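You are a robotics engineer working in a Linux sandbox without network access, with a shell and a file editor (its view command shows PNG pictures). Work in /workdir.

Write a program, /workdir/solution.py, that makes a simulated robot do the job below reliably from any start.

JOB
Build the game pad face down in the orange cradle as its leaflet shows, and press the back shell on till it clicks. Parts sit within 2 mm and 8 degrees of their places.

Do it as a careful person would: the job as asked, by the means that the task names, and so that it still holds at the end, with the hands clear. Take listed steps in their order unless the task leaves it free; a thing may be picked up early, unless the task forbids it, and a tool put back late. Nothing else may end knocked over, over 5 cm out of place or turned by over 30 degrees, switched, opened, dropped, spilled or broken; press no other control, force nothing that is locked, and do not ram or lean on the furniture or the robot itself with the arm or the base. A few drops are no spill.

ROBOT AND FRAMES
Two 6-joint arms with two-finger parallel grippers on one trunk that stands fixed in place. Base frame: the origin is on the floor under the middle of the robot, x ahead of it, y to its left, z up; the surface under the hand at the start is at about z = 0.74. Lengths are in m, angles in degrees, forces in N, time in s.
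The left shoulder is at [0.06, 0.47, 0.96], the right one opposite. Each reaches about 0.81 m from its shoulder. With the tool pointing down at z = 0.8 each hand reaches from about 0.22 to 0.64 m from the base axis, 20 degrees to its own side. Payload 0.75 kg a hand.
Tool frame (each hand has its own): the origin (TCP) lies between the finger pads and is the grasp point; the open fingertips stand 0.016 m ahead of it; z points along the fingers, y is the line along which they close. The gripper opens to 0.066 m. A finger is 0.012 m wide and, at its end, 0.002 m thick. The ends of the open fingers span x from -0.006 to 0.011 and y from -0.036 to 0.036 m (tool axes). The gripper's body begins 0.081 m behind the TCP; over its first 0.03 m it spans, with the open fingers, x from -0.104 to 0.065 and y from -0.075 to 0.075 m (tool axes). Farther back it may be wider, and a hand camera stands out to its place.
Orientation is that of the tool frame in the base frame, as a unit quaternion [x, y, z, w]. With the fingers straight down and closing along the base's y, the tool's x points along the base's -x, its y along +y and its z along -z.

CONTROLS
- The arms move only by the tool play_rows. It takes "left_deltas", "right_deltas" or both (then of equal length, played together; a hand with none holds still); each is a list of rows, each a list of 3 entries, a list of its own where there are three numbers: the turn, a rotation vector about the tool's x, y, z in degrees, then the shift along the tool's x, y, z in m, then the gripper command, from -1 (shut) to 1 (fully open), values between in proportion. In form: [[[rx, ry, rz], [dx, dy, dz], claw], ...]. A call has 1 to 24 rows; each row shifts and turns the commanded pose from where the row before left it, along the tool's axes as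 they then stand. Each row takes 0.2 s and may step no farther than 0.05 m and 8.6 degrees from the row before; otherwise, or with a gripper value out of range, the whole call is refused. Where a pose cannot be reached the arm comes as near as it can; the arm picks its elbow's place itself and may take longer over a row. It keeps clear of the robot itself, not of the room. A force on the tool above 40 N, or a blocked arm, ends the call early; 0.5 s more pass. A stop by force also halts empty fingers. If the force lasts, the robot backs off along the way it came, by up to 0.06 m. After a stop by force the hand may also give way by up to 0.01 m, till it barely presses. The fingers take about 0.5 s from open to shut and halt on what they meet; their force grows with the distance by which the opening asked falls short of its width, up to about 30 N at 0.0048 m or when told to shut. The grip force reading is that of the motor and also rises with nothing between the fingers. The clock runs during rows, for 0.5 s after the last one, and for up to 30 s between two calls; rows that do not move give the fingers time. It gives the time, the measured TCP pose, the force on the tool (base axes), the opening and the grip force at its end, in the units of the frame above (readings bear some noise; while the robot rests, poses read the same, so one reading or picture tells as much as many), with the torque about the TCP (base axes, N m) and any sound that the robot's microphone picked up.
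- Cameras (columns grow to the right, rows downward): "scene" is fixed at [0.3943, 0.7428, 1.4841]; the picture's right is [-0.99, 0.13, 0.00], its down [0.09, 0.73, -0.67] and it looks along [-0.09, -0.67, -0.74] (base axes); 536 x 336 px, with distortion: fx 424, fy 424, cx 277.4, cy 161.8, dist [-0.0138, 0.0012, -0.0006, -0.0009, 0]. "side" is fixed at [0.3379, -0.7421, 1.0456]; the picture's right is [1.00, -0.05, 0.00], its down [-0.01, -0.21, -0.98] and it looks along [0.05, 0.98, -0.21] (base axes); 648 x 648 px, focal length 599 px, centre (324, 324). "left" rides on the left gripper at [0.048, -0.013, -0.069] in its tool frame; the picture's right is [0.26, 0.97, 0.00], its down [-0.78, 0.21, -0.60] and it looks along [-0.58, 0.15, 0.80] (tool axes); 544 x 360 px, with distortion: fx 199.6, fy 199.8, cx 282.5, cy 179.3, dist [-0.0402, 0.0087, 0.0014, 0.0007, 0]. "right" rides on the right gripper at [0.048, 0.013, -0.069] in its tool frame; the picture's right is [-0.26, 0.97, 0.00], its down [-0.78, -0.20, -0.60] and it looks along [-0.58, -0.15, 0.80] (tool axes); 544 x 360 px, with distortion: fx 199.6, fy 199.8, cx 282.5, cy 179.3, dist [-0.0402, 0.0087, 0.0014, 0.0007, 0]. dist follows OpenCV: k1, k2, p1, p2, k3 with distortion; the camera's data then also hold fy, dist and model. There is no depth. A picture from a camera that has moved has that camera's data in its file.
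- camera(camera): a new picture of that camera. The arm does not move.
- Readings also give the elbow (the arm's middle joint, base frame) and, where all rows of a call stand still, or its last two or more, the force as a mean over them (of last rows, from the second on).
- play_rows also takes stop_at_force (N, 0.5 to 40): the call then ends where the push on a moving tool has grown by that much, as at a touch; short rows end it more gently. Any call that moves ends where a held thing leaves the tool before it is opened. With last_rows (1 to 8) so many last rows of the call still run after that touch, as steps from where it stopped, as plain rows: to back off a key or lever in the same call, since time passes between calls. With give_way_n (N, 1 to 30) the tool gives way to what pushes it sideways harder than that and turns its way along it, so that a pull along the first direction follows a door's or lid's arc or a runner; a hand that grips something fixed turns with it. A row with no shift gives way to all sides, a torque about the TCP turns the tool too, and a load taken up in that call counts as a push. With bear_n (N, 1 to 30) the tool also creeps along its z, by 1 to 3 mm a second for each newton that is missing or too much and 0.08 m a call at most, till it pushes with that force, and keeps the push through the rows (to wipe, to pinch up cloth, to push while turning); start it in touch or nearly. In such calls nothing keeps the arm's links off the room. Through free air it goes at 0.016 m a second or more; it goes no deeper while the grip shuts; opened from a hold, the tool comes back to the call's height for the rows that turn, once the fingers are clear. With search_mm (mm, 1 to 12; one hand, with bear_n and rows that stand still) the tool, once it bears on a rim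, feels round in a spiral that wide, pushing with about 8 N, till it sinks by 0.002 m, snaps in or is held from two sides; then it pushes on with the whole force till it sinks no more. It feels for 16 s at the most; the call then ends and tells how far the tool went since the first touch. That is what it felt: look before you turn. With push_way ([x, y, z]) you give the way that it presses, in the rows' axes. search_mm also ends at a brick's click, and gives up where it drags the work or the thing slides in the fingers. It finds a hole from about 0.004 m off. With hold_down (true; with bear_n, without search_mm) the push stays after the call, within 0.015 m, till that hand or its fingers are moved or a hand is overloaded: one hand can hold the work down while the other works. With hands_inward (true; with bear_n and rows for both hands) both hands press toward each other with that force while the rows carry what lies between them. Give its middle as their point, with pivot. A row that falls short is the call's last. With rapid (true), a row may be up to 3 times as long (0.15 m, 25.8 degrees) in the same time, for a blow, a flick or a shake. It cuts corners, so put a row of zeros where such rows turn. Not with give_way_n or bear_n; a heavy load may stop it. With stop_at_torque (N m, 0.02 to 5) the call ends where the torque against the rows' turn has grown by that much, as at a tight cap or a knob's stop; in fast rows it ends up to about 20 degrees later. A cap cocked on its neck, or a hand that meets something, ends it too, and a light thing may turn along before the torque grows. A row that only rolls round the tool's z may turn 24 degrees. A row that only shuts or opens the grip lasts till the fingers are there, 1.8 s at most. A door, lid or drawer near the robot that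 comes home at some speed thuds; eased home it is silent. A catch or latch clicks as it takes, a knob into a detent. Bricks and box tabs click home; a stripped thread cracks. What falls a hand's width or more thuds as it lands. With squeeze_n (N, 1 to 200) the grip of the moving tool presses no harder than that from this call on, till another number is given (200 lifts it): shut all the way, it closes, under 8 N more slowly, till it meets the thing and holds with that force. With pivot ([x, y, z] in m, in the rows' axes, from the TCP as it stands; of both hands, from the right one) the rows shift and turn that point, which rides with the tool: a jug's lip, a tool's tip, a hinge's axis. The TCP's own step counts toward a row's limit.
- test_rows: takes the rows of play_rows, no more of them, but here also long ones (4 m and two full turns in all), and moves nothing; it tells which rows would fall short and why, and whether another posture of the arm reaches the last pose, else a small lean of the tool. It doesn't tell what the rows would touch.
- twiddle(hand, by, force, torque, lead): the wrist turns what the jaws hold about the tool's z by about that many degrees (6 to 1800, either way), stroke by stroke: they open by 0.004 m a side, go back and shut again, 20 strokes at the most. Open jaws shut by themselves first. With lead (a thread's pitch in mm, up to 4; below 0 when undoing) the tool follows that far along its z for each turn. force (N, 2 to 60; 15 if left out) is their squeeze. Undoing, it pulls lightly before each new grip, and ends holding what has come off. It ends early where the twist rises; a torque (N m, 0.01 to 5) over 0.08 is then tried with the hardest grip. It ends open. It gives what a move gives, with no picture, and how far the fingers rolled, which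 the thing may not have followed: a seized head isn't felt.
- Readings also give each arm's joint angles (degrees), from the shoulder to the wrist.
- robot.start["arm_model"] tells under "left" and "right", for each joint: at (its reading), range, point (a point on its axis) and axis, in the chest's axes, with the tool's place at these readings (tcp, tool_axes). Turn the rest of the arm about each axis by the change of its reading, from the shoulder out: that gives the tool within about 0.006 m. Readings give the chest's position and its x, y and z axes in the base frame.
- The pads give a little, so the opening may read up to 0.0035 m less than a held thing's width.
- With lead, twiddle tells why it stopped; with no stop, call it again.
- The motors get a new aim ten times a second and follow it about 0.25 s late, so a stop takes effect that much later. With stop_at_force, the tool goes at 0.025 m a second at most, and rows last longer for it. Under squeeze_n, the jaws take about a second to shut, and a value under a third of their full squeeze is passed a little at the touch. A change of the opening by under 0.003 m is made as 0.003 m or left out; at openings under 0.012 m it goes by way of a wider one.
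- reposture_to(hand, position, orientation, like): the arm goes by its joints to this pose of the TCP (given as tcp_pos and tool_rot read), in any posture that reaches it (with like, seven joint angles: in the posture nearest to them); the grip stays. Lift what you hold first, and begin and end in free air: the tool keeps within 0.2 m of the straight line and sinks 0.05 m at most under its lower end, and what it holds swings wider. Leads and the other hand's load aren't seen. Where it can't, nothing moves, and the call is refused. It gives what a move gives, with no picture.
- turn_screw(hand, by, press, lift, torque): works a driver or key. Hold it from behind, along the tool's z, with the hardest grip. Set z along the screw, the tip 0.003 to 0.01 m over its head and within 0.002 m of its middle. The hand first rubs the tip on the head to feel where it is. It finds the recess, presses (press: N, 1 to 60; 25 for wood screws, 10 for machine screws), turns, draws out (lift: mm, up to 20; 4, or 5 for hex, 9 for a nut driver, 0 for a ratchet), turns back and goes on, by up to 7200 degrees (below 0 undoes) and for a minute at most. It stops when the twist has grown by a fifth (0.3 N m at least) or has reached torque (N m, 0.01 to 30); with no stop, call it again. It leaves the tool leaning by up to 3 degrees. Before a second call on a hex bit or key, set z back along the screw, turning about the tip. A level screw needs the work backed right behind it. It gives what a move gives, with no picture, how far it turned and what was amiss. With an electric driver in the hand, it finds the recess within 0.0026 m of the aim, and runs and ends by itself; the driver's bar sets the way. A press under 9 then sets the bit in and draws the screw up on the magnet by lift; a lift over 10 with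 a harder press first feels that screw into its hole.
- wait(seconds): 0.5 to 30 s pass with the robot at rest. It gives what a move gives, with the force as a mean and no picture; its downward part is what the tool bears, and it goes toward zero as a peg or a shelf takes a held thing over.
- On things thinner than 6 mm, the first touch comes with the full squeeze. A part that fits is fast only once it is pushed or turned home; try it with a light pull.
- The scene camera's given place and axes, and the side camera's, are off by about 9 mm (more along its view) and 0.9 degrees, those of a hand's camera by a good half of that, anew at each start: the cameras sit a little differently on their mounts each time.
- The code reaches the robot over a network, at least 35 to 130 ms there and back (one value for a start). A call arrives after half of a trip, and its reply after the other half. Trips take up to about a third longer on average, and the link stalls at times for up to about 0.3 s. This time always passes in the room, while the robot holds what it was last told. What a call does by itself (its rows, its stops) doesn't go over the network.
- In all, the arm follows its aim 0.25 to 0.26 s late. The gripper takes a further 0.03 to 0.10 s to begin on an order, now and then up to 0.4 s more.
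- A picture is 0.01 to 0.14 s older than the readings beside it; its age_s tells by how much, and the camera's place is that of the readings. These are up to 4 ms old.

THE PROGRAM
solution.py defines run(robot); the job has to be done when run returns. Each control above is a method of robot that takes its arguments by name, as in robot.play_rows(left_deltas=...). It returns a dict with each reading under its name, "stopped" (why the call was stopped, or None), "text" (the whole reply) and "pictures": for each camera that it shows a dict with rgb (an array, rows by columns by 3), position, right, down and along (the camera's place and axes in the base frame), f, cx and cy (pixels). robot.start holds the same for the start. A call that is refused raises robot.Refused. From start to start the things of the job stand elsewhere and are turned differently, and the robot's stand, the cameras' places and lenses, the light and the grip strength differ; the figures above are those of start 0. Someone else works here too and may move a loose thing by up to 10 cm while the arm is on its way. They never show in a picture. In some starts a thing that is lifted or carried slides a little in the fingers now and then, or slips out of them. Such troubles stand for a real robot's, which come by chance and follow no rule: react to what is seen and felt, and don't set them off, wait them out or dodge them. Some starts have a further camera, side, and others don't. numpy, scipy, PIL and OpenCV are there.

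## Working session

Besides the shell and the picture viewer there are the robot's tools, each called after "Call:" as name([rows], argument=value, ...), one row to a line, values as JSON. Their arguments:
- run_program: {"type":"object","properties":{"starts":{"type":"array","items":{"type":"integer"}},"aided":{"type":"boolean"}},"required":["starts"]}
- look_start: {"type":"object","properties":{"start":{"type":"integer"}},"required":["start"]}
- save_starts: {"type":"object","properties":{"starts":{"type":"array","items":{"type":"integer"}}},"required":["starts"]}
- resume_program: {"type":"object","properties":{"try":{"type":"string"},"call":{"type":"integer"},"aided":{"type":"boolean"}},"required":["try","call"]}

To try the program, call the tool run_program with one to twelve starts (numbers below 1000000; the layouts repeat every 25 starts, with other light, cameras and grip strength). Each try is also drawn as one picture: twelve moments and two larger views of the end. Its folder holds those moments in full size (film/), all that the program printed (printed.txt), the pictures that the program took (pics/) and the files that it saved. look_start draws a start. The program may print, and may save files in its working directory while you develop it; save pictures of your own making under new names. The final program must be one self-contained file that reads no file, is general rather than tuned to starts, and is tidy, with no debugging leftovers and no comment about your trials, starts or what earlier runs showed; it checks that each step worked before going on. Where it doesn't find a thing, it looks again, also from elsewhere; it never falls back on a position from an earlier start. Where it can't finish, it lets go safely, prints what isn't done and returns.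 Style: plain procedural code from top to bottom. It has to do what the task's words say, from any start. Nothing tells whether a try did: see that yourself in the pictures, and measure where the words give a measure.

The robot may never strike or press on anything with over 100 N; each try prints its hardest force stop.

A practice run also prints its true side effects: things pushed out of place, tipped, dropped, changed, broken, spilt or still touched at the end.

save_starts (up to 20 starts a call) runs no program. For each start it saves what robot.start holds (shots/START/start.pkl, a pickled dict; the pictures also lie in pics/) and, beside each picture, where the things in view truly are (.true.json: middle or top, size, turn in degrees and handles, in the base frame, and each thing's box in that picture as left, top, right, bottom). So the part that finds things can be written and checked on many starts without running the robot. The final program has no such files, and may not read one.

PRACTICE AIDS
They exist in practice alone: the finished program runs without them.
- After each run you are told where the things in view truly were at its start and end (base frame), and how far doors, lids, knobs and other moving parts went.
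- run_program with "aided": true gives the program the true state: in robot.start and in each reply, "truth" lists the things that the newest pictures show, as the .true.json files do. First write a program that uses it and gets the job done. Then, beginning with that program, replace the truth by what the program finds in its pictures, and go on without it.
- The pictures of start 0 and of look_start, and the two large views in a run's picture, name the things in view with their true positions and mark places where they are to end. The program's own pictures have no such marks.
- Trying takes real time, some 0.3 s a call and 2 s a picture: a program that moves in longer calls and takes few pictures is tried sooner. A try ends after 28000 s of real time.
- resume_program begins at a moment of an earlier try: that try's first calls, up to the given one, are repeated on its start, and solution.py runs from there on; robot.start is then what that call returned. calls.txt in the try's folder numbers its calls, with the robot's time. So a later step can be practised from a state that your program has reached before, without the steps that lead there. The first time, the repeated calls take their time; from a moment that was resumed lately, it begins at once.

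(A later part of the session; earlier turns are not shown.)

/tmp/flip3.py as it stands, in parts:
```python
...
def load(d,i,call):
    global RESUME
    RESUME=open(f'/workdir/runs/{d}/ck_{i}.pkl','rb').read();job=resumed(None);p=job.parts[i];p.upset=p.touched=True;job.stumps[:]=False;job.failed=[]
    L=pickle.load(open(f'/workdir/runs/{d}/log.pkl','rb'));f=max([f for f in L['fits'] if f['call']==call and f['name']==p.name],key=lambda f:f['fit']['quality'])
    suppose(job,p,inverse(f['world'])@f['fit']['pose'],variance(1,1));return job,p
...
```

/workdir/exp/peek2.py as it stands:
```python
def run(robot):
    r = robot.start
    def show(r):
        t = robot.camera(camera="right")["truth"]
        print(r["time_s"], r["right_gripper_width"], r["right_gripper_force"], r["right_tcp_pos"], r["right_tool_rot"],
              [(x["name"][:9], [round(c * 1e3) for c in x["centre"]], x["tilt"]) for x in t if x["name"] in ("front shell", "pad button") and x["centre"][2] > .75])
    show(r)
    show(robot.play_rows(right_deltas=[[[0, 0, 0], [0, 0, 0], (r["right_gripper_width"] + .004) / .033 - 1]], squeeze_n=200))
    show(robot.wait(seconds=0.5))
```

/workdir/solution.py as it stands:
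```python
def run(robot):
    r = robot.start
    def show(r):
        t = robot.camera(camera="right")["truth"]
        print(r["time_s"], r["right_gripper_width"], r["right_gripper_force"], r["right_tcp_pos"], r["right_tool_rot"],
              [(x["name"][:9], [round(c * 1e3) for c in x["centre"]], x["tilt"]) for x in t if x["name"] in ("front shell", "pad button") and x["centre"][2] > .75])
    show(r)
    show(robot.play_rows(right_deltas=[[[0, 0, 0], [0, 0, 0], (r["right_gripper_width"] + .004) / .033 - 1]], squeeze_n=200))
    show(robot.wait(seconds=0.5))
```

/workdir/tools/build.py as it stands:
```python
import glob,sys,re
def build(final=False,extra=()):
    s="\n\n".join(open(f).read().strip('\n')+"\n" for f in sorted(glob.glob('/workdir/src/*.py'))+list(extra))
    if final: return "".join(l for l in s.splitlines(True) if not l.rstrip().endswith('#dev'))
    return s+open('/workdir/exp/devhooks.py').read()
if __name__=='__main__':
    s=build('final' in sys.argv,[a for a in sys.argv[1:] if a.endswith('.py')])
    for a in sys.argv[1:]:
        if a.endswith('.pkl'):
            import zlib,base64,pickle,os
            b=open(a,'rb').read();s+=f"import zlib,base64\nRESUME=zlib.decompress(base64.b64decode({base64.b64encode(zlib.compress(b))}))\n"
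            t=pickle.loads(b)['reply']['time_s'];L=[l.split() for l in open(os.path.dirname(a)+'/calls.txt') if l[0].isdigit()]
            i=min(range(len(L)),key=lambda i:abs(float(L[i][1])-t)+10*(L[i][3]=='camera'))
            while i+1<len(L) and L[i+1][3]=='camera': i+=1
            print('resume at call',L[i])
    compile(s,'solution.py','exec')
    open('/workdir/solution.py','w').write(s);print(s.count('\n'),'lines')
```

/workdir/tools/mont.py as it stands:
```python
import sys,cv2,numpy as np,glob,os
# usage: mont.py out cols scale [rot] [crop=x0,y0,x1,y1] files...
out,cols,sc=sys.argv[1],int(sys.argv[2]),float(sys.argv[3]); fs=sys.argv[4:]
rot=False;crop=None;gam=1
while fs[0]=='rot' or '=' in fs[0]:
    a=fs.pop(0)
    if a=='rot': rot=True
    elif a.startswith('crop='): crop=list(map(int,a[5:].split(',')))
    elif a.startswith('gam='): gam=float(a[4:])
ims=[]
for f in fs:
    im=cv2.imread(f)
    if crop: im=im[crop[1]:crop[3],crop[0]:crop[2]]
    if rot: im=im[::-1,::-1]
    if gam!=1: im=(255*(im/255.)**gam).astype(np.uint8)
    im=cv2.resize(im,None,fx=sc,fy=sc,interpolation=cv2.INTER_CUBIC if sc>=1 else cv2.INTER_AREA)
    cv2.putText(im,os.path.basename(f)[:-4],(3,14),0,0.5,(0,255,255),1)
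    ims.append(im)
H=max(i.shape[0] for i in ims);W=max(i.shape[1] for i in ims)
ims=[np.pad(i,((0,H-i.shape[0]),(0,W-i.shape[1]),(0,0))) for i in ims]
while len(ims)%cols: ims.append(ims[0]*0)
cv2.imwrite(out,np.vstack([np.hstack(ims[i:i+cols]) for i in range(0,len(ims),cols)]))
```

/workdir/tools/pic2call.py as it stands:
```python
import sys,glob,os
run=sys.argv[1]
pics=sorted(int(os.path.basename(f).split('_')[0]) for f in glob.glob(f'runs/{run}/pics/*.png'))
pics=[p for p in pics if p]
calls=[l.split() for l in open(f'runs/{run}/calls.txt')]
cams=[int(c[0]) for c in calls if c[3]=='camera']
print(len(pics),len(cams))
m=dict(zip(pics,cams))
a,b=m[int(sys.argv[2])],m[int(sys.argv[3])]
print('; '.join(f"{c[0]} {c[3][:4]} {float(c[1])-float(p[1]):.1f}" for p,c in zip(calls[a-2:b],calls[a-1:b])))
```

```bash
cd /workdir && export OMP_NUM_THREADS=1 OPENBLAS_NUM_THREADS=1 && python tools/build.py final && cp solution.py exp/final060.py && awk 'length>120' solution.py | wc -l && python -m pyflakes solution.py 2>&1 | head
```

```text
2144 lines
0
python3.13: No module named pyflakes
```

Call:
run_program(starts=[917,911,710,715,724,815,919,920,921,922,923,924])

```text
start 917: the program ran to its end; ended at 596 s after 409 calls; force stops 0; side effects: none; picture: runs/074_start917/film.png
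truly, at the start (base frame, m): front shell middle [0.345, 0.008, 0.752], turned 88.0 degrees; direction key middle [0.415, 0.051, 0.747], turned -64.0 degrees; pad button middle [0.554, 0.041, 0.747], turned 30.0 degrees; pad button middle [0.555, 0.004, 0.747], turned 176.0 degrees; pad button middle [0.261, -0.288, 0.747], turned 32.0 degrees; pad button middle [0.57, -0.041, 0.747], turned -125.0 degrees; menu key middle [0.47, 0.153, 0.747], turned 139.0 degrees; menu key middle [0.414, -0.083, 0.747], turned -144.0 degrees; direction contact pad middle [0.363, 0.147, 0.742], turned -88.0 degrees; button contact pad middle [0.271, 0.01, 0.749], turned -90.0 degrees; menu contact pad middle [0.35, -0.128, 0.742], turned -106.0 degrees; pad circuit board middle [0.26, -0.181, 0.753], turned -89.0 degrees; back shell middle [0.406, -0.232, 0.748], turned -150.0 degrees; clock oscillator middle [0.415, -0.375, 0.751], turned -90.0 degrees; program chip middle [0.47, -0.375, 0.749], turned -90.0 degrees; relay middle [0.415, -0.44, 0.758], turned -90.0 degrees
truly, at the end (base frame, m): front shell middle [0.463, -0.065, 0.763], turned -90.0 degrees; direction key middle [0.463, -0.11, 0.755], turned 0.0 degrees; pad button middle [0.473, -0.01, 0.755], turned -23.0 degrees; pad button middle [0.473, -0.031, 0.755], turned -126.0 degrees; pad button middle [0.452, -0.011, 0.755], turned -172.0 degrees; pad button middle [0.453, -0.031, 0.755], turned -94.0 degrees; menu key middle [0.452, -0.075, 0.755], turned 90.0 degrees; menu key middle [0.452, -0.056, 0.755], turned -90.0 degrees; direction contact pad middle [0.463, -0.11, 0.765], turned -90.0 degrees; button contact pad middle [0.463, -0.02, 0.765], turned 91.0 degrees; menu contact pad middle [0.458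, -0.065, 0.765], turned -90.0 degrees; pad circuit board middle [0.463, -0.065, 0.772], turned -90.0 degrees; back shell middle [0.463, -0.065, 0.774], turned 90.0 degrees; relay middle [0.415, -0.44, 0.758], turned -90.0 degrees; memory module middle [0.36, -0.535, 0.757], turned -90.0 degrees; clock oscillator middle [0.415, -0.375, 0.751], turned -90.0 degrees
The direction contact pad has slipped out of the fingers.
The game pad is built and its back shell has clicked home.

start 911: the program ran to its end; ended at 560 s after 409 calls; force stops 0; side effects: none; picture: runs/074_start911/film.png
truly, at the start (base frame, m): front shell middle [0.394, 0.083, 0.752], turned -102.0 degrees; direction key middle [0.563, -0.011, 0.747], turned -137.0 degrees; pad button middle [0.583, -0.187, 0.747], turned -128.0 degrees; pad button middle [0.486, -0.212, 0.747], turned 83.0 degrees; pad button middle [0.539, -0.083, 0.747], turned -97.0 degrees; pad button middle [0.615, -0.277, 0.747], turned -32.0 degrees; menu key middle [0.525, -0.18, 0.747], turned -94.0 degrees; menu key middle [0.491, 0.07, 0.747], turned -114.0 degrees; direction contact pad middle [0.287, 0.16, 0.742], turned -76.0 degrees; button contact pad middle [0.249, 0.026, 0.748], turned -80.0 degrees; menu contact pad middle [0.266, -0.049, 0.75], turned -86.0 degrees; pad circuit board middle [0.268, -0.2, 0.753], turned -100.0 degrees; back shell middle [0.367, -0.147, 0.748], turned -82.0 degrees; clock oscillator middle [0.415, -0.375, 0.751], turned -90.0 degrees; program chip middle [0.47, -0.375, 0.749], turned -90.0 degrees; relay middle [0.415, -0.44, 0.758], turned -90.0 degrees
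truly, at the end (base frame, m): front shell middle [0.463, -0.065, 0.763], turned -90.0 degrees; direction key middle [0.462, -0.11, 0.755], turned -180.0 degrees; pad button middle [0.473, -0.01, 0.755], turned -26.0 degrees; pad button middle [0.473, -0.03, 0.755], turned -118.0 degrees; pad button middle [0.452, -0.01, 0.755], turned -94.0 degrees; pad button middle [0.453, -0.03, 0.755], turned 79.0 degrees; menu key middle [0.451, -0.056, 0.755], turned -90.0 degrees; menu key middle [0.451, -0.075, 0.755], turned -90.0 degrees; direction contact pad middle [0.463, -0.111, 0.765], turned -90.0 degrees; button contact pad middle [0.462, -0.02, 0.765], turned 91.0 degrees; menu contact pad middle [0.458, -0.065, 0.765], turned -90.0 degrees; pad circuit board middle [0.462, -0.066, 0.772], turned -90.0 degrees; back shell middle [0.463, -0.065, 0.774], turned 90.0 degrees; relay middle [0.415, -0.44, 0.758], turned -90.0 degrees; memory module middle [0.36, -0.535, 0.757], turned -90.0 degrees; clock oscillator middle [0.415, -0.375, 0.751], turned -90.0 degrees
The game pad is built and its back shell has clicked home.

start 710: the program ran to its end; ended at 623 s after 442 calls; force stops 0; side effects: none; picture: runs/074_start710/film.png
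truly, at the start (base frame, m): front shell middle [0.365, 0.12, 0.752], turned -84.0 degrees; direction key middle [0.503, 0.241, 0.747], turned 47.0 degrees; pad button middle [0.547, -0.167, 0.747], turned 11.0 degrees; pad button middle [0.473, 0.186, 0.747], turned 175.0 degrees; pad button middle [0.538, -0.095, 0.747], turned -76.0 degrees; pad button middle [0.499, -0.12, 0.747], turned -124.0 degrees; menu key middle [0.56, 0.156, 0.747], turned -169.0 degrees; menu key middle [0.403, 0.353, 0.747], turned 153.0 degrees; direction contact pad middle [0.336, 0.258, 0.742], turned -112.0 degrees; button contact pad middle [0.286, 0.165, 0.742], turned -85.0 degrees; menu contact pad middle [0.255, 0.057, 0.747], turned -93.0 degrees; pad circuit board middle [0.248, -0.063, 0.751], turned -88.0 degrees; back shell middle [0.358, -0.09, 0.748], turned 84.0 degrees; pink cloth middle [0.466, 0.483, 0.759], its own corners [[0.438, 0.444, 0.741], [0.393, 0.515, 0.76], [0.396, 0.457, 0.757], [0.597, 0.419, 0.757]], 23% lying open; clock oscillator middle [0.415, -0.275, 0.751], turned -90.0 degrees; program chip middle [0.47, -0.275, 0.749], turned -90.0 degrees
truly, at the end (base frame, m): front shell middle [0.463, 0.035, 0.763], turned -90.0 degrees; direction key middle [0.463, -0.01, 0.755], turned -90.0 degrees; pad button middle [0.473, 0.09, 0.755], turned 129.0 degrees; pad button middle [0.473, 0.071, 0.755], turned 104.0 degrees; pad button middle [0.452, 0.09, 0.755], turned -18.0 degrees; pad button middle [0.452, 0.07, 0.755], turned 1.0 degrees; menu key middle [0.451, 0.045, 0.755], turned -90.0 degrees; menu key middle [0.451, 0.026, 0.755], turned -90.0 degrees; direction contact pad middle [0.463, -0.01, 0.765], turned 90.0 degrees; button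 contact pad middle [0.463, 0.08, 0.765], turned 90.0 degrees; menu contact pad middle [0.458, 0.036, 0.765], turned -90.0 degrees; pad circuit board middle [0.463, 0.035, 0.772], turned -90.0 degrees; back shell middle [0.463, 0.035, 0.774], turned 90.0 degrees; memory module middle [0.36, -0.435, 0.757], turned -90.0 degrees; memory module middle [0.415, -0.435, 0.757], turned -90.0 degrees; relay middle [0.415, -0.34, 0.758], turned -90.0 degrees
The game pad is built and its back shell has clicked home.

start 715: the program ran to its end; ended at 705 s after 464 calls; force stops 0; side effects: none; picture: runs/074_start715/film.png
truly, at the start (base frame, m): front shell middle [0.391, 0.276, 0.752], turned 160.0 degrees; direction key middle [0.638, 0.055, 0.747], turned 26.0 degrees; pad button middle [0.662, -0.095, 0.747], turned -105.0 degrees; pad button middle [0.625, -0.123, 0.747], turned -149.0 degrees; pad button middle [0.657, -0.18, 0.747], turned 29.0 degrees; pad button middle [0.436, -0.212, 0.747], turned -136.0 degrees; menu key middle [0.491, 0.149, 0.747], turned -105.0 degrees; menu key middle [0.468, 0.187, 0.747], turned -153.0 degrees; direction contact pad middle [0.425, 0.133, 0.742], turned -67.0 degrees; button contact pad middle [0.411, 0.059, 0.742], turned -69.0 degrees; menu contact pad middle [0.321, 0.01, 0.75], turned -126.0 degrees; pad circuit board middle [0.313, -0.117, 0.753], turned -86.0 degrees; back shell middle [0.405, -0.069, 0.748], turned -94.0 degrees; pink cloth middle [0.516, 0.433, 0.759], its own corners [[0.488, 0.394, 0.741], [0.443, 0.465, 0.76], [0.446, 0.407, 0.757], [0.647, 0.369, 0.757]], 23% lying open; clock oscillator middle [0.465, -0.325, 0.751], turned -90.0 degrees; contact cleaner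 can middle [0.333, 0.665, 0.792], turned -90.0 degrees
truly, at the end (base frame, m): front shell middle [0.513, -0.015, 0.763], turned -90.0 degrees; direction key middle [0.512, -0.06, 0.755], turned 180.0 degrees; pad button middle [0.522, 0.039, 0.755], turned -33.0 degrees; pad button middle [0.523, 0.019, 0.755], turned -144.0 degrees; pad button middle [0.502, 0.04, 0.755], turned 33.0 degrees; pad button middle [0.503, 0.02, 0.755], turned 4.0 degrees; menu key middle [0.501, -0.006, 0.755], turned -90.0 degrees; menu key middle [0.501, -0.025, 0.755], turned -90.0 degrees; direction contact pad middle [0.512, -0.06, 0.765], turned 90.0 degrees; button contact pad middle [0.512, 0.03, 0.765], turned -90.0 degrees; menu contact pad middle [0.507, -0.015, 0.765], turned -90.0 degrees; pad circuit board middle [0.512, -0.015, 0.772], turned -90.0 degrees; back shell middle [0.513, -0.015, 0.774], turned -90.0 degrees; memory module middle [0.41, -0.485, 0.757], turned -90.0 degrees; relay middle [0.465, -0.39, 0.758], turned -90.0 degrees; clock oscillator middle [0.465, -0.325, 0.751], turned -90.0 degrees
The game pad is built and its back shell has clicked home.

start 724: the program ran to its end; ended at 747 s after 530 calls; force stops 0; side effects: none; picture: runs/074_start724/film.png
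truly, at the start (base frame, m): front shell middle [0.426, 0.033, 0.752], turned -96.0 degrees; direction key middle [0.54, 0.101, 0.747], turned 2.0 degrees; pad button middle [0.6, -0.168, 0.747], turned 75.0 degrees; pad button middle [0.542, -0.192, 0.747], turned -171.0 degrees; pad button middle [0.598, -0.029, 0.747], turned -54.0 degrees; pad button middle [0.614, 0.02, 0.747], turned -74.0 degrees; menu key middle [0.552, 0.22, 0.747], turned 107.0 degrees; menu key middle [0.465, 0.142, 0.747], turned 171.0 degrees; direction contact pad middle [0.318, 0.082, 0.748], turned -101.0 degrees; button contact pad middle [0.334, 0.018, 0.75], turned -103.0 degrees; menu contact pad middle [0.32, -0.054, 0.75], turned -100.0 degrees; pad circuit board middle [0.328, -0.2, 0.753], turned -79.0 degrees; back shell middle [0.414, -0.177, 0.748], turned -90.0 degrees; clock oscillator middle [0.465, -0.375, 0.751], turned -90.0 degrees; pink cloth middle [0.516, 0.383, 0.759], its own corners [[0.488, 0.344, 0.741], [0.443, 0.415, 0.76], [0.446, 0.357, 0.757], [0.647, 0.319, 0.757]], 23% lying open; program chip middle [0.52, -0.375, 0.749], turned -90.0 degrees
truly, at the end (base frame, m): front shell middle [0.513, -0.065, 0.763], turned -90.0 degrees; direction key middle [0.513, -0.11, 0.755], turned 0.0 degrees; pad button middle [0.523, -0.01, 0.755], turned 142.0 degrees; pad button middle [0.522, -0.03, 0.755], turned -110.0 degrees; pad button middle [0.503, -0.011, 0.755], turned -67.0 degrees; pad button middle [0.503, -0.031, 0.755], turned 52.0 degrees; menu key middle [0.501, -0.075, 0.755], turned -90.0 degrees; menu key middle [0.501, -0.056, 0.755], turned -90.0 degrees; direction contact pad middle [0.513, -0.11, 0.765], turned -90.0 degrees;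 button contact pad middle [0.513, -0.021, 0.765], turned -90.0 degrees; menu contact pad middle [0.508, -0.066, 0.765], turned -88.0 degrees; pad circuit board middle [0.513, -0.065, 0.772], turned -90.0 degrees; back shell middle [0.513, -0.065, 0.774], turned 90.0 degrees; contact cleaner can middle [0.333, 0.615, 0.792], turned -90.0 degrees; memory module middle [0.41, -0.535, 0.757], turned -90.0 degrees; clock oscillator middle [0.465, -0.375, 0.751], turned -90.0 degrees
The back shell is not seen lying in its seat.
The game pad is built and its back shell has clicked home.

start 815: the program ran to its end; ended at 630 s after 454 calls; force stops 0; side effects: none; picture: runs/074_start815/film.png
truly, at the start (base frame, m): front shell middle [0.391, 0.276, 0.752], turned 160.0 degrees; direction key middle [0.638, 0.055, 0.747], turned 26.0 degrees; pad button middle [0.662, -0.095, 0.747], turned -105.0 degrees; pad button middle [0.625, -0.123, 0.747], turned -149.0 degrees; pad button middle [0.657, -0.18, 0.747], turned 29.0 degrees; pad button middle [0.436, -0.212, 0.747], turned -136.0 degrees; menu key middle [0.491, 0.149, 0.747], turned -105.0 degrees; menu key middle [0.468, 0.187, 0.747], turned -153.0 degrees; direction contact pad middle [0.425, 0.133, 0.742], turned -67.0 degrees; button contact pad middle [0.411, 0.059, 0.742], turned -69.0 degrees; menu contact pad middle [0.321, 0.01, 0.75], turned -126.0 degrees; pad circuit board middle [0.313, -0.117, 0.753], turned -86.0 degrees; back shell middle [0.405, -0.069, 0.748], turned -94.0 degrees; pink cloth middle [0.516, 0.433, 0.759], its own corners [[0.488, 0.394, 0.741], [0.443, 0.465, 0.76], [0.446, 0.407, 0.757], [0.647, 0.369, 0.757]], 23% lying open; clock oscillator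 middle [0.465, -0.325, 0.751], turned -90.0 degrees; program chip middle [0.52, -0.325, 0.749], turned -90.0 degrees
truly, at the end (base frame, m): front shell middle [0.513, -0.015, 0.763], turned -90.0 degrees; direction key middle [0.513, -0.06, 0.755], turned 180.0 degrees; pad button middle [0.523, 0.039, 0.755], turned 105.0 degrees; pad button middle [0.523, 0.02, 0.755], turned -151.0 degrees; pad button middle [0.502, 0.039, 0.755], turned 51.0 degrees; pad button middle [0.503, 0.019, 0.755], turned -9.0 degrees; menu key middle [0.502, -0.006, 0.755], turned -90.0 degrees; menu key middle [0.501, -0.025, 0.755], turned 91.0 degrees; direction contact pad middle [0.513, -0.06, 0.765], turned 91.0 degrees; button contact pad middle [0.513, 0.03, 0.765], turned -90.0 degrees; menu contact pad middle [0.507, -0.016, 0.765], turned -90.0 degrees; pad circuit board middle [0.512, -0.015, 0.772], turned -90.0 degrees; back shell middle [0.513, -0.015, 0.774], turned -90.0 degrees; memory module middle [0.41, -0.485, 0.757], turned -90.0 degrees; relay middle [0.465, -0.39, 0.758], turned -90.0 degrees; memory module middle [0.465, -0.485, 0.757], turned -90.0 degrees
The game pad is built and its back shell has clicked home.

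start 919: the program ran to its end; ended at 659 s after 485 calls; force stops 0; side effects: none; picture: runs/074_start919/film.png
truly, at the start (base frame, m): front shell middle [0.444, 0.005, 0.752], turned 45.0 degrees; direction key middle [0.54, 0.189, 0.747], turned -56.0 degrees; pad button middle [0.613, -0.128, 0.747], turned 52.0 degrees; pad button middle [0.53, -0.306, 0.747], turned 89.0 degrees; pad button middle [0.416, -0.142, 0.747], turned 2.0 degrees; pad button middle [0.487, -0.268, 0.747], turned -3.0 degrees; menu key middle [0.297, -0.008, 0.747], turned -2.0 degrees; menu key middle [0.582, -0.212, 0.747], turned 69.0 degrees; direction contact pad middle [0.375, 0.141, 0.742], turned -78.0 degrees; button contact pad middle [0.305, 0.034, 0.749], turned -94.0 degrees; menu contact pad middle [0.366, -0.111, 0.742], turned -96.0 degrees; pad circuit board middle [0.302, -0.21, 0.752], turned -94.0 degrees; back shell middle [0.406, -0.253, 0.748], turned -95.0 degrees; clock oscillator middle [0.465, -0.425, 0.751], turned -90.0 degrees; relay middle [0.465, -0.49, 0.758], turned -90.0 degrees; program chip middle [0.52, -0.425, 0.749], turned -90.0 degrees
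truly, at the end (base frame, m): front shell middle [0.513, -0.115, 0.763], turned -90.0 degrees; direction key middle [0.513, -0.161, 0.755], turned -90.0 degrees; pad button middle [0.523, -0.061, 0.755], turned 120.0 degrees; pad button middle [0.523, -0.081, 0.755], turned -157.0 degrees; pad button middle [0.503, -0.061, 0.755], turned 28.0 degrees; pad button middle [0.503, -0.08, 0.755], turned -57.0 degrees; menu key middle [0.502, -0.106, 0.755], turned 90.0 degrees; menu key middle [0.502, -0.125, 0.755], turned 90.0 degrees; direction contact pad middle [0.513, -0.16, 0.765], turned 90.0 degrees; button contact pad middle [0.513, -0.07, 0.765], turned 90.0 degrees; menu contact pad middle [0.507, -0.115, 0.765], turned -90.0 degrees; pad circuit board middle [0.513, -0.115, 0.772], turned -90.0 degrees; back shell middle [0.513, -0.115, 0.774], turned 90.0 degrees; contact cleaner can middle [0.333, 0.565, 0.792], turned -90.0 degrees; clock oscillator middle [0.465, -0.425, 0.751], turned -90.0 degrees; relay middle [0.465, -0.49, 0.758], turned -90.0 degrees
The purple button is not seen lying in its seat.
The game pad is built and its back shell has clicked home.

start 920: the program ran to its end; ended at 704 s after 487 calls; force stops 0; side effects: none; picture: runs/074_start920/film.png
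truly, at the start (base frame, m): front shell middle [0.405, 0.075, 0.752], turned -82.0 degrees; direction key middle [0.609, -0.013, 0.747], turned 116.0 degrees; pad button middle [0.36, -0.17, 0.747], turned 151.0 degrees; pad button middle [0.588, -0.166, 0.747], turned -76.0 degrees; pad button middle [0.59, 0.146, 0.747], turned 145.0 degrees; pad button middle [0.561, -0.215, 0.747], turned -72.0 degrees; menu key middle [0.61, 0.186, 0.747], turned -107.0 degrees; menu key middle [0.427, 0.274, 0.747], turned -78.0 degrees; direction contact pad middle [0.401, 0.22, 0.742], turned -65.0 degrees; button contact pad middle [0.299, 0.077, 0.748], turned -93.0 degrees; menu contact pad middle [0.33, 0.019, 0.749], turned -99.0 degrees; pad circuit board middle [0.298, -0.14, 0.751], turned -98.0 degrees; back shell middle [0.413, -0.12, 0.748], turned -90.0 degrees; pink cloth middle [0.516, 0.433, 0.759], its own corners [[0.488, 0.394, 0.741], [0.443, 0.465, 0.76], [0.446, 0.407, 0.757], [0.647, 0.369, 0.757]], 23% lying open; clock oscillator middle [0.465, -0.325, 0.751], turned -90.0 degrees; program chip middle [0.52, -0.325, 0.749], turned -90.0 degrees
truly, at the end (base frame, m): front shell middle [0.513, -0.015, 0.763], turned -90.0 degrees; direction key middle [0.513, -0.06, 0.755], turned 90.0 degrees; pad button middle [0.523, 0.04, 0.755], turned -96.0 degrees; pad button middle [0.523, 0.02, 0.755], turned -29.0 degrees; pad button middle [0.503, 0.04, 0.755], turned 105.0 degrees; pad button middle [0.503, 0.02, 0.755], turned 59.0 degrees; menu key middle [0.502, -0.006, 0.755], turned -90.0 degrees; menu key middle [0.502, -0.025, 0.755], turned 90.0 degrees; direction contact pad middle [0.513, -0.06, 0.765], turned -89.0 degrees; button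 contact pad middle [0.513, 0.03, 0.765], turned 90.0 degrees; menu contact pad middle [0.508, -0.015, 0.765], turned -90.0 degrees; pad circuit board middle [0.513, -0.016, 0.772], turned -90.0 degrees; back shell middle [0.513, -0.015, 0.774], turned -90.0 degrees; memory module middle [0.41, -0.485, 0.757], turned -90.0 degrees; relay middle [0.465, -0.39, 0.758], turned -90.0 degrees; memory module middle [0.465, -0.485, 0.757], turned -90.0 degrees
The game pad is built and its back shell has clicked home.

start 921: the program ran to its end; ended at 599 s after 417 calls; force stops 0; side effects: none; picture: runs/074_start921/film.png
truly, at the start (base frame, m): front shell middle [0.486, 0.17, 0.752], turned -78.0 degrees; direction key middle [0.428, 0.013, 0.747], turned -172.0 degrees; pad button middle [0.602, -0.042, 0.747], turned -136.0 degrees; pad button middle [0.277, -0.065, 0.747], turned 64.0 degrees; pad button middle [0.633, -0.091, 0.747], turned 153.0 degrees; pad button middle [0.277, -0.147, 0.747], turned -44.0 degrees; menu key middle [0.407, -0.048, 0.747], turned -76.0 degrees; menu key middle [0.622, -0.128, 0.747], turned -49.0 degrees; direction contact pad middle [0.36, 0.152, 0.742], turned -68.0 degrees; button contact pad middle [0.33, 0.034, 0.75], turned -127.0 degrees; menu contact pad middle [0.332, -0.044, 0.75], turned -106.0 degrees; pad circuit board middle [0.323, -0.18, 0.753], turned -90.0 degrees; back shell middle [0.423, -0.174, 0.748], turned -68.0 degrees; clock oscillator middle [0.465, -0.375, 0.751], turned -90.0 degrees; pink cloth middle [0.516, 0.383, 0.759], its own corners [[0.488, 0.344, 0.741], [0.443, 0.415, 0.76], [0.446, 0.357, 0.757], [0.647, 0.319, 0.757]], 23% lying open; program chip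 middle [0.52, -0.375, 0.749], turned -90.0 degrees
truly, at the end (base frame, m): front shell middle [0.513, -0.065, 0.763], turned -90.0 degrees; direction key middle [0.513, -0.11, 0.755], turned 180.0 degrees; pad button middle [0.523, -0.01, 0.755], turned -82.0 degrees; pad button middle [0.523, -0.03, 0.755], turned -137.0 degrees; pad button middle [0.503, -0.01, 0.755], turned 150.0 degrees; pad button middle [0.503, -0.03, 0.755], turned 132.0 degrees; menu key middle [0.502, -0.056, 0.755], turned -90.0 degrees; menu key middle [0.502, -0.075, 0.755], turned -90.0 degrees; direction contact pad middle [0.512, -0.11, 0.765], turned 90.0 degrees; button contact pad middle [0.513, -0.02, 0.765], turned 91.0 degrees; menu contact pad middle [0.508, -0.065, 0.765], turned -91.0 degrees; pad circuit board middle [0.512, -0.065, 0.772], turned -90.0 degrees; back shell middle [0.513, -0.065, 0.774], turned -90.0 degrees; memory module middle [0.41, -0.535, 0.757], turned -90.0 degrees; contact cleaner can middle [0.333, 0.615, 0.792], turned -90.0 degrees; relay middle [0.465, -0.44, 0.758], turned -90.0 degrees
The game pad is built and its back shell has clicked home.

start 922: the program ran to its end; ended at 535 s after 425 calls; force stops 0; side effects: none; picture: runs/074_start922/film.png
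truly, at the start (base frame, m): front shell middle [0.371, -0.034, 0.752], turned -98.0 degrees; direction key middle [0.464, 0.058, 0.747], turned -103.0 degrees; pad button middle [0.468, -0.273, 0.747], turned -151.0 degrees; pad button middle [0.228, -0.323, 0.747], turned -176.0 degrees; pad button middle [0.535, -0.094, 0.747], turned 85.0 degrees; pad button middle [0.532, -0.322, 0.747], turned -76.0 degrees; menu key middle [0.418, 0.137, 0.747], turned -118.0 degrees; menu key middle [0.461, 0.176, 0.747], turned -10.0 degrees; direction contact pad middle [0.326, 0.108, 0.742], turned -61.0 degrees; button contact pad middle [0.287, -0.002, 0.748], turned -81.0 degrees; menu contact pad middle [0.25, -0.092, 0.746], turned -100.0 degrees; pad circuit board middle [0.248, -0.216, 0.751], turned -85.0 degrees; back shell middle [0.346, -0.247, 0.748], turned -87.0 degrees; clock oscillator middle [0.415, -0.425, 0.751], turned -90.0 degrees; program chip middle [0.47, -0.425, 0.749], turned -90.0 degrees; relay middle [0.415, -0.49, 0.758], turned -90.0 degrees
truly, at the end (base frame, m): front shell middle [0.463, -0.115, 0.763], turned -90.0 degrees; direction key middle [0.463, -0.16, 0.755], turned -180.0 degrees; pad button middle [0.472, -0.061, 0.755], turned 26.0 degrees; pad button middle [0.473, -0.08, 0.755], turned 86.0 degrees; pad button middle [0.453, -0.061, 0.755], turned 98.0 degrees; pad button middle [0.453, -0.08, 0.755], turned -11.0 degrees; menu key middle [0.452, -0.106, 0.755], turned -90.0 degrees; menu key middle [0.452, -0.125, 0.755], turned -87.0 degrees; direction contact pad middle [0.463, -0.16, 0.765], turned -90.0 degrees; button contact pad middle [0.463, -0.07, 0.765], turned -90.0 degrees; menu contact pad middle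 [0.458, -0.115, 0.765], turned -90.0 degrees; pad circuit board middle [0.463, -0.115, 0.772], turned -90.0 degrees; back shell middle [0.463, -0.115, 0.774], turned -90.0 degrees; contact cleaner can middle [0.283, 0.565, 0.792], turned -90.0 degrees; clock oscillator middle [0.415, -0.425, 0.751], turned -90.0 degrees; relay middle [0.415, -0.49, 0.758], turned -90.0 degrees
The game pad is built and its back shell has clicked home.

start 923: the program ran to its end; ended at 652 s after 459 calls; force stops 0; side effects: none; picture: runs/074_start923/film.png
truly, at the start (base frame, m): front shell middle [0.464, 0.294, 0.752], turned -13.0 degrees; direction key middle [0.302, 0.226, 0.747], turned 103.0 degrees; pad button middle [0.49, -0.217, 0.747], turned -141.0 degrees; pad button middle [0.577, -0.032, 0.747], turned 84.0 degrees; pad button middle [0.516, -0.122, 0.747], turned -94.0 degrees; pad button middle [0.587, 0.107, 0.747], turned 174.0 degrees; menu key middle [0.548, 0.11, 0.747], turned -7.0 degrees; menu key middle [0.348, 0.041, 0.747], turned -114.0 degrees; direction contact pad middle [0.366, 0.201, 0.742], turned -110.0 degrees; button contact pad middle [0.349, 0.093, 0.747], turned -89.0 degrees; menu contact pad middle [0.311, -0.011, 0.748], turned -104.0 degrees; pad circuit board middle [0.314, -0.155, 0.753], turned -93.0 degrees; back shell middle [0.41, -0.045, 0.748], turned -90.0 degrees; pink cloth middle [0.516, 0.433, 0.759], its own corners [[0.488, 0.394, 0.741], [0.443, 0.465, 0.76], [0.446, 0.407, 0.757], [0.647, 0.369, 0.757]], 23% lying open; clock oscillator middle [0.465, -0.325, 0.751], turned -90.0 degrees; program chip middle [0.52, -0.325, 0.749], turned -90.0 degrees
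truly, at the end (base frame, m): front shell middle [0.513, -0.015, 0.763], turned -90.0 degrees; direction key middle [0.513, -0.06, 0.755], turned 0.0 degrees; pad button middle [0.523, 0.039, 0.755], turned 4.0 degrees; pad button middle [0.523, 0.02, 0.755], turned 85.0 degrees; pad button middle [0.502, 0.04, 0.755], turned -172.0 degrees; pad button middle [0.503, 0.02, 0.755], turned 165.0 degrees; menu key middle [0.502, -0.025, 0.755], turned 90.0 degrees; menu key middle [0.501, -0.006, 0.755], turned -89.0 degrees; direction contact pad middle [0.513, -0.06, 0.765], turned 90.0 degrees; button contact pad middle [0.513, 0.03, 0.765], turned -90.0 degrees; menu contact pad middle [0.508, -0.015, 0.765], turned -89.0 degrees; pad circuit board middle [0.512, -0.015, 0.772], turned -90.0 degrees; back shell middle [0.513, -0.015, 0.774], turned -90.0 degrees; memory module middle [0.41, -0.485, 0.757], turned -90.0 degrees; relay middle [0.465, -0.39, 0.758], turned -90.0 degrees; memory module middle [0.465, -0.485, 0.757], turned -90.0 degrees
The game pad is built and its back shell has clicked home.

start 924: the program ran to its end; ended at 699 s after 478 calls; force stops 0; side effects: none; picture: runs/074_start924/film.png
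truly, at the start (base frame, m): front shell middle [0.426, 0.033, 0.752], turned -96.0 degrees; direction key middle [0.54, 0.101, 0.747], turned 2.0 degrees; pad button middle [0.6, -0.168, 0.747], turned 75.0 degrees; pad button middle [0.542, -0.192, 0.747], turned -171.0 degrees; pad button middle [0.598, -0.029, 0.747], turned -54.0 degrees; pad button middle [0.614, 0.02, 0.747], turned -74.0 degrees; menu key middle [0.552, 0.22, 0.747], turned 107.0 degrees; menu key middle [0.465, 0.142, 0.747], turned 171.0 degrees; direction contact pad middle [0.318, 0.082, 0.748], turned -101.0 degrees; button contact pad middle [0.334, 0.018, 0.75], turned -103.0 degrees; menu contact pad middle [0.32, -0.054, 0.75], turned -100.0 degrees; pad circuit board middle [0.328, -0.2, 0.753], turned -79.0 degrees; back shell middle [0.414, -0.177, 0.748], turned -90.0 degrees; pink cloth middle [0.516, 0.383, 0.759], its own corners [[0.488, 0.344, 0.741], [0.443, 0.415, 0.76], [0.446, 0.357, 0.757], [0.647, 0.319, 0.757]], 23% lying open; clock oscillator middle [0.465, -0.375, 0.751], turned -90.0 degrees; program chip middle [0.52, -0.375, 0.749], turned -90.0 degrees
truly, at the end (base frame, m): front shell middle [0.513, -0.065, 0.763], turned -90.0 degrees; direction key middle [0.513, -0.11, 0.755], turned 0.0 degrees; pad button middle [0.523, -0.011, 0.755], turned 155.0 degrees; pad button middle [0.522, -0.031, 0.755], turned -109.0 degrees; pad button middle [0.503, -0.011, 0.755], turned -74.0 degrees; pad button middle [0.502, -0.03, 0.755], turned 174.0 degrees; menu key middle [0.502, -0.075, 0.755], turned -90.0 degrees; menu key middle [0.502, -0.056, 0.755], turned 90.0 degrees; direction contact pad middle [0.512, -0.111, 0.765], turned -90.0 degrees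; button contact pad middle [0.513, -0.02, 0.765], turned -90.0 degrees; menu contact pad middle [0.508, -0.066, 0.765], turned -90.0 degrees; pad circuit board middle [0.512, -0.066, 0.772], turned -90.0 degrees; back shell middle [0.513, -0.065, 0.774], turned -90.0 degrees; contact cleaner can middle [0.333, 0.615, 0.792], turned -90.0 degrees; memory module middle [0.41, -0.535, 0.757], turned -90.0 degrees; relay middle [0.465, -0.44, 0.758], turned -90.0 degrees
The game pad is built and its back shell has clicked home.
```

```bash
cd /workdir; python - <<'EOF'
import glob,json,os
import numpy as np
for d,sl in (('919',slice(88,122)),('724',slice(-34,None))):
  for f in sorted(glob.glob(f'/workdir/runs/074_start{d}/pics/*.json'),key=lambda f:int(os.path.basename(f).split('_')[0]))[sl]:
    j=json.load(open(f)); p=j['position']
    print(os.path.basename(f)[:5],'%d,%d,%d'%tuple(np.array(p)*100),end='; ')
  print()
EOF
```

```text
357_r 39,2,87; 359_r 39,2,84; 366_r 39,2,84; 370_r 52,-16,88; 372_r 52,-16,86; 382_r 59,-18,87; 386_r 40,-10,88; 388_r 40,-6,86; 390_r 44,-15,86; 392_r 46,-15,86; 394_r 37,-11,90; 396_r 48,-13,88; 398_r 43,-9,87; 400_r 45,-3,87; 404_r 54,-6,89; 406_r 54,-6,86; 410_r 54,-6,86; 413_r 48,-24,85; 420_r 53,-34,85; 423_r 51,-28,88; 425_r 51,-28,85; 430_r 51,-28,85; 432_r 52,-9,88; 434_r 52,-9,86; 444_r 48,-16,87; 446_r 40,-10,88; 448_r 20,4,85; 451_r 28,1,87; 453_r 28,1,85; 459_r 27,2,85; 463_r 51,-8,88; 465_r 51,-7,87; 473_r 49,-15,87; 476_r 39,-10,88; 
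431_r 41,-6,87; 433_r 26,4,84; 436_r 24,4,83; 438_r 25,4,81; 444_r 26,4,81; 446_r 43,-1,84; 448_r 43,-1,82; 458_r 43,-2,86; 460_r 41,-6,87; 463_r 35,-19,88; 466_r 35,-18,86; 470_r 35,-18,86; 472_r 49,-5,90; 475_r 54,-5,88; 484_r 57,-16,89; 486_r 43,-18,87; 488_r 43,-13,84; 490_r 43,-13,82; 495_r 43,-14,82; 498_r 45,-14,86; 501_r 50,-13,84; 512_r 50,-14,84; 523_r 50,-14,84; 535_r 50,-14,84; 548_r 49,-19,92; 550_r 41,-15,92; 552_r 42,-14,89; 554_r 49,-16,87; 556_r 50,-16,85; 560_r 50,-15,84; 562_r 45,-13,86; 566_r 50,-13,84; 573_r 49,-19,92; 575_r 51,-12,87; 
```

```bash
cd /workdir && python tools/mont.py v/m919.png 4 1.1 crop=90,0,420,220 gam=0.8 runs/074_start919/pics/{370,372,382,386,388,390,406,410}_right.png; python tools/pic2call.py 074_start919 372 382
```

```text
131 131
331 came 0.1; 332 play 1.2; 333 play 0.9; 334 play 2.2; 335 play 2.2; 336 play 0.9; 337 play 1.3; 338 play 1.5; 339 play 1.4; 340 play 1.8; 341 came 0.0
```

View /workdir/v/m919.png

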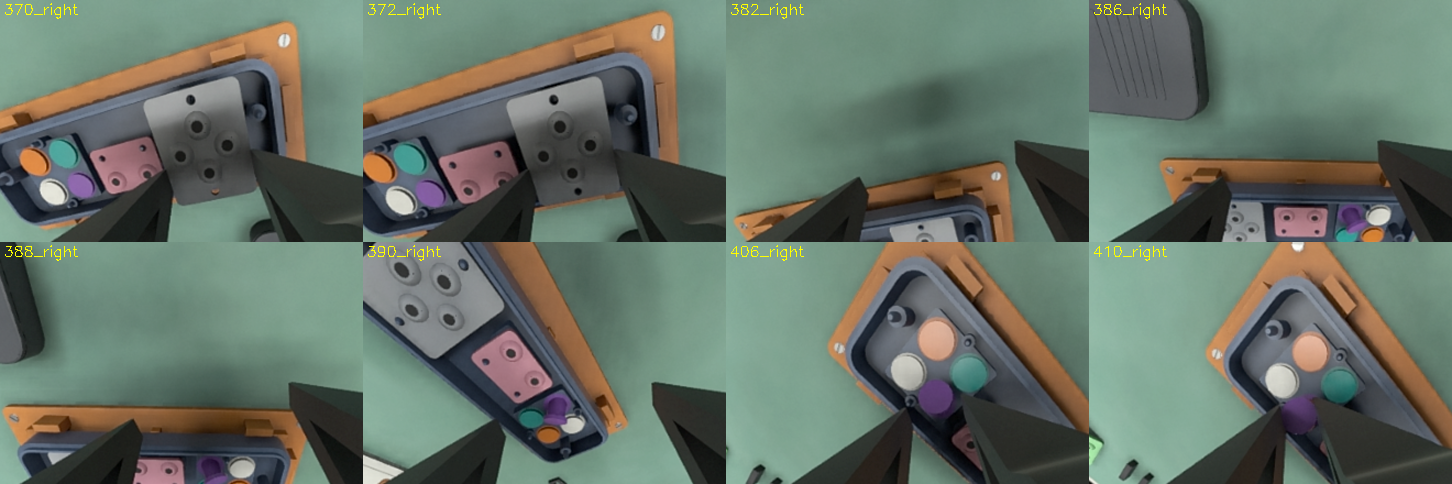

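```bash
cd /workdir; cp exp/peek2.py solution.py
```

```text
(no output)
```

Call:
resume_program(try="074_start919", call=336, aided=true)

```text
start 919: the program ran to its end; ended at 444 s after 5 calls; force stops 0; side effects: none; picture: runs/075_start919/film.png
truly, at the start (base frame, m): front shell middle [0.444, 0.005, 0.752], turned 45.0 degrees; direction key middle [0.54, 0.189, 0.747], turned -56.0 degrees; pad button middle [0.613, -0.128, 0.747], turned 52.0 degrees; pad button middle [0.53, -0.306, 0.747], turned 89.0 degrees; pad button middle [0.416, -0.142, 0.747], turned 2.0 degrees; pad button middle [0.487, -0.268, 0.747], turned -3.0 degrees; menu key middle [0.297, -0.008, 0.747], turned -2.0 degrees; menu key middle [0.582, -0.212, 0.747], turned 69.0 degrees; direction contact pad middle [0.375, 0.141, 0.742], turned -78.0 degrees; button contact pad middle [0.305, 0.034, 0.749], turned -94.0 degrees; menu contact pad middle [0.366, -0.111, 0.742], turned -96.0 degrees; pad circuit board middle [0.302, -0.21, 0.752], turned -94.0 degrees; back shell middle [0.406, -0.253, 0.748], turned -95.0 degrees; clock oscillator middle [0.465, -0.425, 0.751], turned -90.0 degrees; relay middle [0.465, -0.49, 0.758], turned -90.0 degrees; program chip middle [0.52, -0.425, 0.749], turned -90.0 degrees
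truly, at the end (base frame, m): front shell middle [0.513, -0.115, 0.763], turned -90.0 degrees; direction key middle [0.513, -0.16, 0.755], turned -90.0 degrees; pad button middle [0.523, -0.06, 0.755], turned 120.0 degrees; pad button middle [0.523, -0.08, 0.755], turned -158.0 degrees; pad button middle [0.504, -0.06, 0.755], turned 28.0 degrees; pad button middle [0.505, -0.078, 0.763], turned 13.0 degrees; menu key middle [0.503, -0.105, 0.755], turned 90.0 degrees; menu key middle [0.502, -0.124, 0.755], turned 90.0 degrees; direction contact pad middle [0.514, -0.16, 0.765], turned 90.0 degrees; button contact pad middle [0.305, 0.034, 0.749], turned -94.0 degrees; menu contact pad middle [0.508, -0.115, 0.765], turned -90.0 degrees; pad circuit board middle [0.302, -0.21, 0.752], turned -94.0 degrees; back shell middle [0.406, -0.253, 0.748], turned -95.0 degrees; contact cleaner can middle [0.333, 0.565, 0.792], turned -90.0 degrees; program chip middle [0.52, -0.425, 0.749], turned -90.0 degrees; clock oscillator middle [0.465, -0.425, 0.751], turned -90.0 degrees
441.5 0.0372 11.3 [0.4968, -0.1516, 0.7823] [0.994, -0.023, 0.105, -0.009] [('front she', [513, -115, 763], 0), ('pad butto', [523, -60, 755], 0), ('pad butto', [524, -80, 755], 0), ('pad butto', [504, -60, 755], 0), ('pad butto', [505, -79, 763], 35)]
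442.8 0.0412 0.0 [0.4964, -0.1518, 0.7816] [0.994, -0.021, 0.104, -0.008] [('front she', [513, -115, 763], 0), ('pad butto', [523, -60, 755], 0), ('pad butto', [523, -80, 755], 0), ('pad butto', [504, -60, 755], 0), ('pad butto', [505, -78, 763], 31)]
443.9 0.0412 0.1 [0.4964, -0.1518, 0.7816] [0.994, -0.021, 0.104, -0.008] [('front she', [513, -115, 763], 0), ('pad butto', [523, -60, 755], 0), ('pad butto', [523, -80, 755], 0), ('pad butto', [504, -60, 755], 0), ('pad butto', [505, -78, 763], 31)]
```

```bash
cd /workdir && cat > solution.py <<'EOF'
def run(robot):
    r = robot.start
    t = robot.camera(camera="right")["truth"]
    print(r["right_gripper_width"], r["right_tcp_pos"], r["right_contact_force"],
          [(x["name"][:9], [round(c * 1e3) for c in x["centre"]], x["tilt"]) for x in t if x["name"] in ("front shell", "pad button", "direction contact pad") and x["centre"][2] > .75])
EOF
```

```text
(no output)
```

Call:
resume_program(try="074_start919", call=334, aided=true)

```text
start 919: the program ran to its end; ended at 438 s after 1 calls; force stops 0; side effects: pad mat cross is still touched; picture: runs/076_start919/film.png
truly, at the start (base frame, m): front shell middle [0.444, 0.005, 0.752], turned 45.0 degrees; direction key middle [0.54, 0.189, 0.747], turned -56.0 degrees; pad button middle [0.613, -0.128, 0.747], turned 52.0 degrees; pad button middle [0.53, -0.306, 0.747], turned 89.0 degrees; pad button middle [0.416, -0.142, 0.747], turned 2.0 degrees; pad button middle [0.487, -0.268, 0.747], turned -3.0 degrees; menu key middle [0.297, -0.008, 0.747], turned -2.0 degrees; menu key middle [0.582, -0.212, 0.747], turned 69.0 degrees; direction contact pad middle [0.375, 0.141, 0.742], turned -78.0 degrees; button contact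 pad middle [0.305, 0.034, 0.749], turned -94.0 degrees; menu contact pad middle [0.366, -0.111, 0.742], turned -96.0 degrees; pad circuit board middle [0.302, -0.21, 0.752], turned -94.0 degrees; back shell middle [0.406, -0.253, 0.748], turned -95.0 degrees; clock oscillator middle [0.465, -0.425, 0.751], turned -90.0 degrees; relay middle [0.465, -0.49, 0.758], turned -90.0 degrees; program chip middle [0.52, -0.425, 0.749], turned -90.0 degrees
truly, at the end (base frame, m): front shell middle [0.512, -0.115, 0.764], turned -90.0 degrees; direction key middle [0.512, -0.16, 0.756], turned -90.0 degrees; pad button middle [0.522, -0.061, 0.757], turned 120.0 degrees; pad button middle [0.523, -0.081, 0.757], turned -158.0 degrees; pad button middle [0.502, -0.061, 0.756], turned 22.0 degrees; pad button middle [0.503, -0.081, 0.756], turned 7.0 degrees; menu key middle [0.502, -0.106, 0.756], turned 90.0 degrees; menu key middle [0.502, -0.125, 0.756], turned 90.0 degrees; direction contact pad middle [0.512, -0.161, 0.769], turned 91.0 degrees; button contact pad middle [0.305, 0.034, 0.749], turned -94.0 degrees; menu contact pad middle [0.507, -0.115, 0.766], turned -90.0 degrees; pad circuit board middle [0.302, -0.21, 0.752], turned -94.0 degrees; back shell middle [0.406, -0.253, 0.748], turned -95.0 degrees; contact cleaner can middle [0.333, 0.565, 0.792], turned -90.0 degrees; program chip middle [0.52, -0.425, 0.749], turned -90.0 degrees; clock oscillator middle [0.465, -0.425, 0.751], turned -90.0 degrees
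0.0372 [0.4944, -0.153, 0.7855] [5.3, 4.9, -3.1] [('front she', [512, -115, 764], 3), ('pad butto', [522, -61, 757], 3), ('pad butto', [523, -81, 757], 3), ('pad butto', [502, -61, 756], 3), ('pad butto', [503, -81, 756], 3), ('direction', [512, -161, 769], 1)]
```

Call:
resume_program(try="074_start919", call=335, aided=true)

```text
start 919: the program ran to its end; ended at 441 s after 1 calls; force stops 0; side effects: pad mat cross is still touched; picture: runs/077_start919/film.png
truly, at the start (base frame, m): front shell middle [0.444, 0.005, 0.752], turned 45.0 degrees; direction key middle [0.54, 0.189, 0.747], turned -56.0 degrees; pad button middle [0.613, -0.128, 0.747], turned 52.0 degrees; pad button middle [0.53, -0.306, 0.747], turned 89.0 degrees; pad button middle [0.416, -0.142, 0.747], turned 2.0 degrees; pad button middle [0.487, -0.268, 0.747], turned -3.0 degrees; menu key middle [0.297, -0.008, 0.747], turned -2.0 degrees; menu key middle [0.582, -0.212, 0.747], turned 69.0 degrees; direction contact pad middle [0.375, 0.141, 0.742], turned -78.0 degrees; button contact pad middle [0.305, 0.034, 0.749], turned -94.0 degrees; menu contact pad middle [0.366, -0.111, 0.742], turned -96.0 degrees; pad circuit board middle [0.302, -0.21, 0.752], turned -94.0 degrees; back shell middle [0.406, -0.253, 0.748], turned -95.0 degrees; clock oscillator middle [0.465, -0.425, 0.751], turned -90.0 degrees; relay middle [0.465, -0.49, 0.758], turned -90.0 degrees; program chip middle [0.52, -0.425, 0.749], turned -90.0 degrees
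truly, at the end (base frame, m): front shell middle [0.513, -0.115, 0.763], turned -90.0 degrees; direction key middle [0.512, -0.16, 0.755], turned -90.0 degrees; pad button middle [0.522, -0.061, 0.755], turned 120.0 degrees; pad button middle [0.523, -0.081, 0.755], turned -158.0 degrees; pad button middle [0.503, -0.06, 0.755], turned 28.0 degrees; pad button middle [0.504, -0.079, 0.763], turned 12.0 degrees; direction contact pad middle [0.512, -0.161, 0.768], turned 90.0 degrees; button contact pad middle [0.305, 0.034, 0.749], turned -94.0 degrees; menu contact pad middle [0.507, -0.115, 0.765], turned -90.0 degrees; pad circuit board middle [0.302, -0.21, 0.752], turned -94.0 degrees; back shell middle [0.406, -0.253, 0.748], turned -95.0 degrees; contact cleaner can middle [0.333, 0.565, 0.792], turned -90.0 degrees; program chip middle [0.52, -0.425, 0.749], turned -90.0 degrees; clock oscillator middle [0.465, -0.425, 0.751], turned -90.0 degrees; leaflet middle [0.773, -0.12, 0.873], turned -86.0 degrees; sound chip middle [0.575, -0.45, 0.749], turned -90.0 degrees
0.0372 [0.4946, -0.1526, 0.7842] [-2.5, -1.8, 0.8] [('front she', [513, -115, 763], 0), ('pad butto', [522, -61, 755], 0), ('pad butto', [523, -81, 755], 0), ('pad butto', [503, -60, 755], 0), ('pad butto', [504, -79, 763], 36), ('direction', [512, -161, 768], 1)]
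```

```bash
cd /workdir && python tools/build.py final && cmp solution.py exp/final060.py; python tools/mont.py v/m724.png 4 0.7 gam=0.7 runs/074_start724/pics/{490,498,501,512,535,548,550,556}_right.png
```

```text
2144 lines
```

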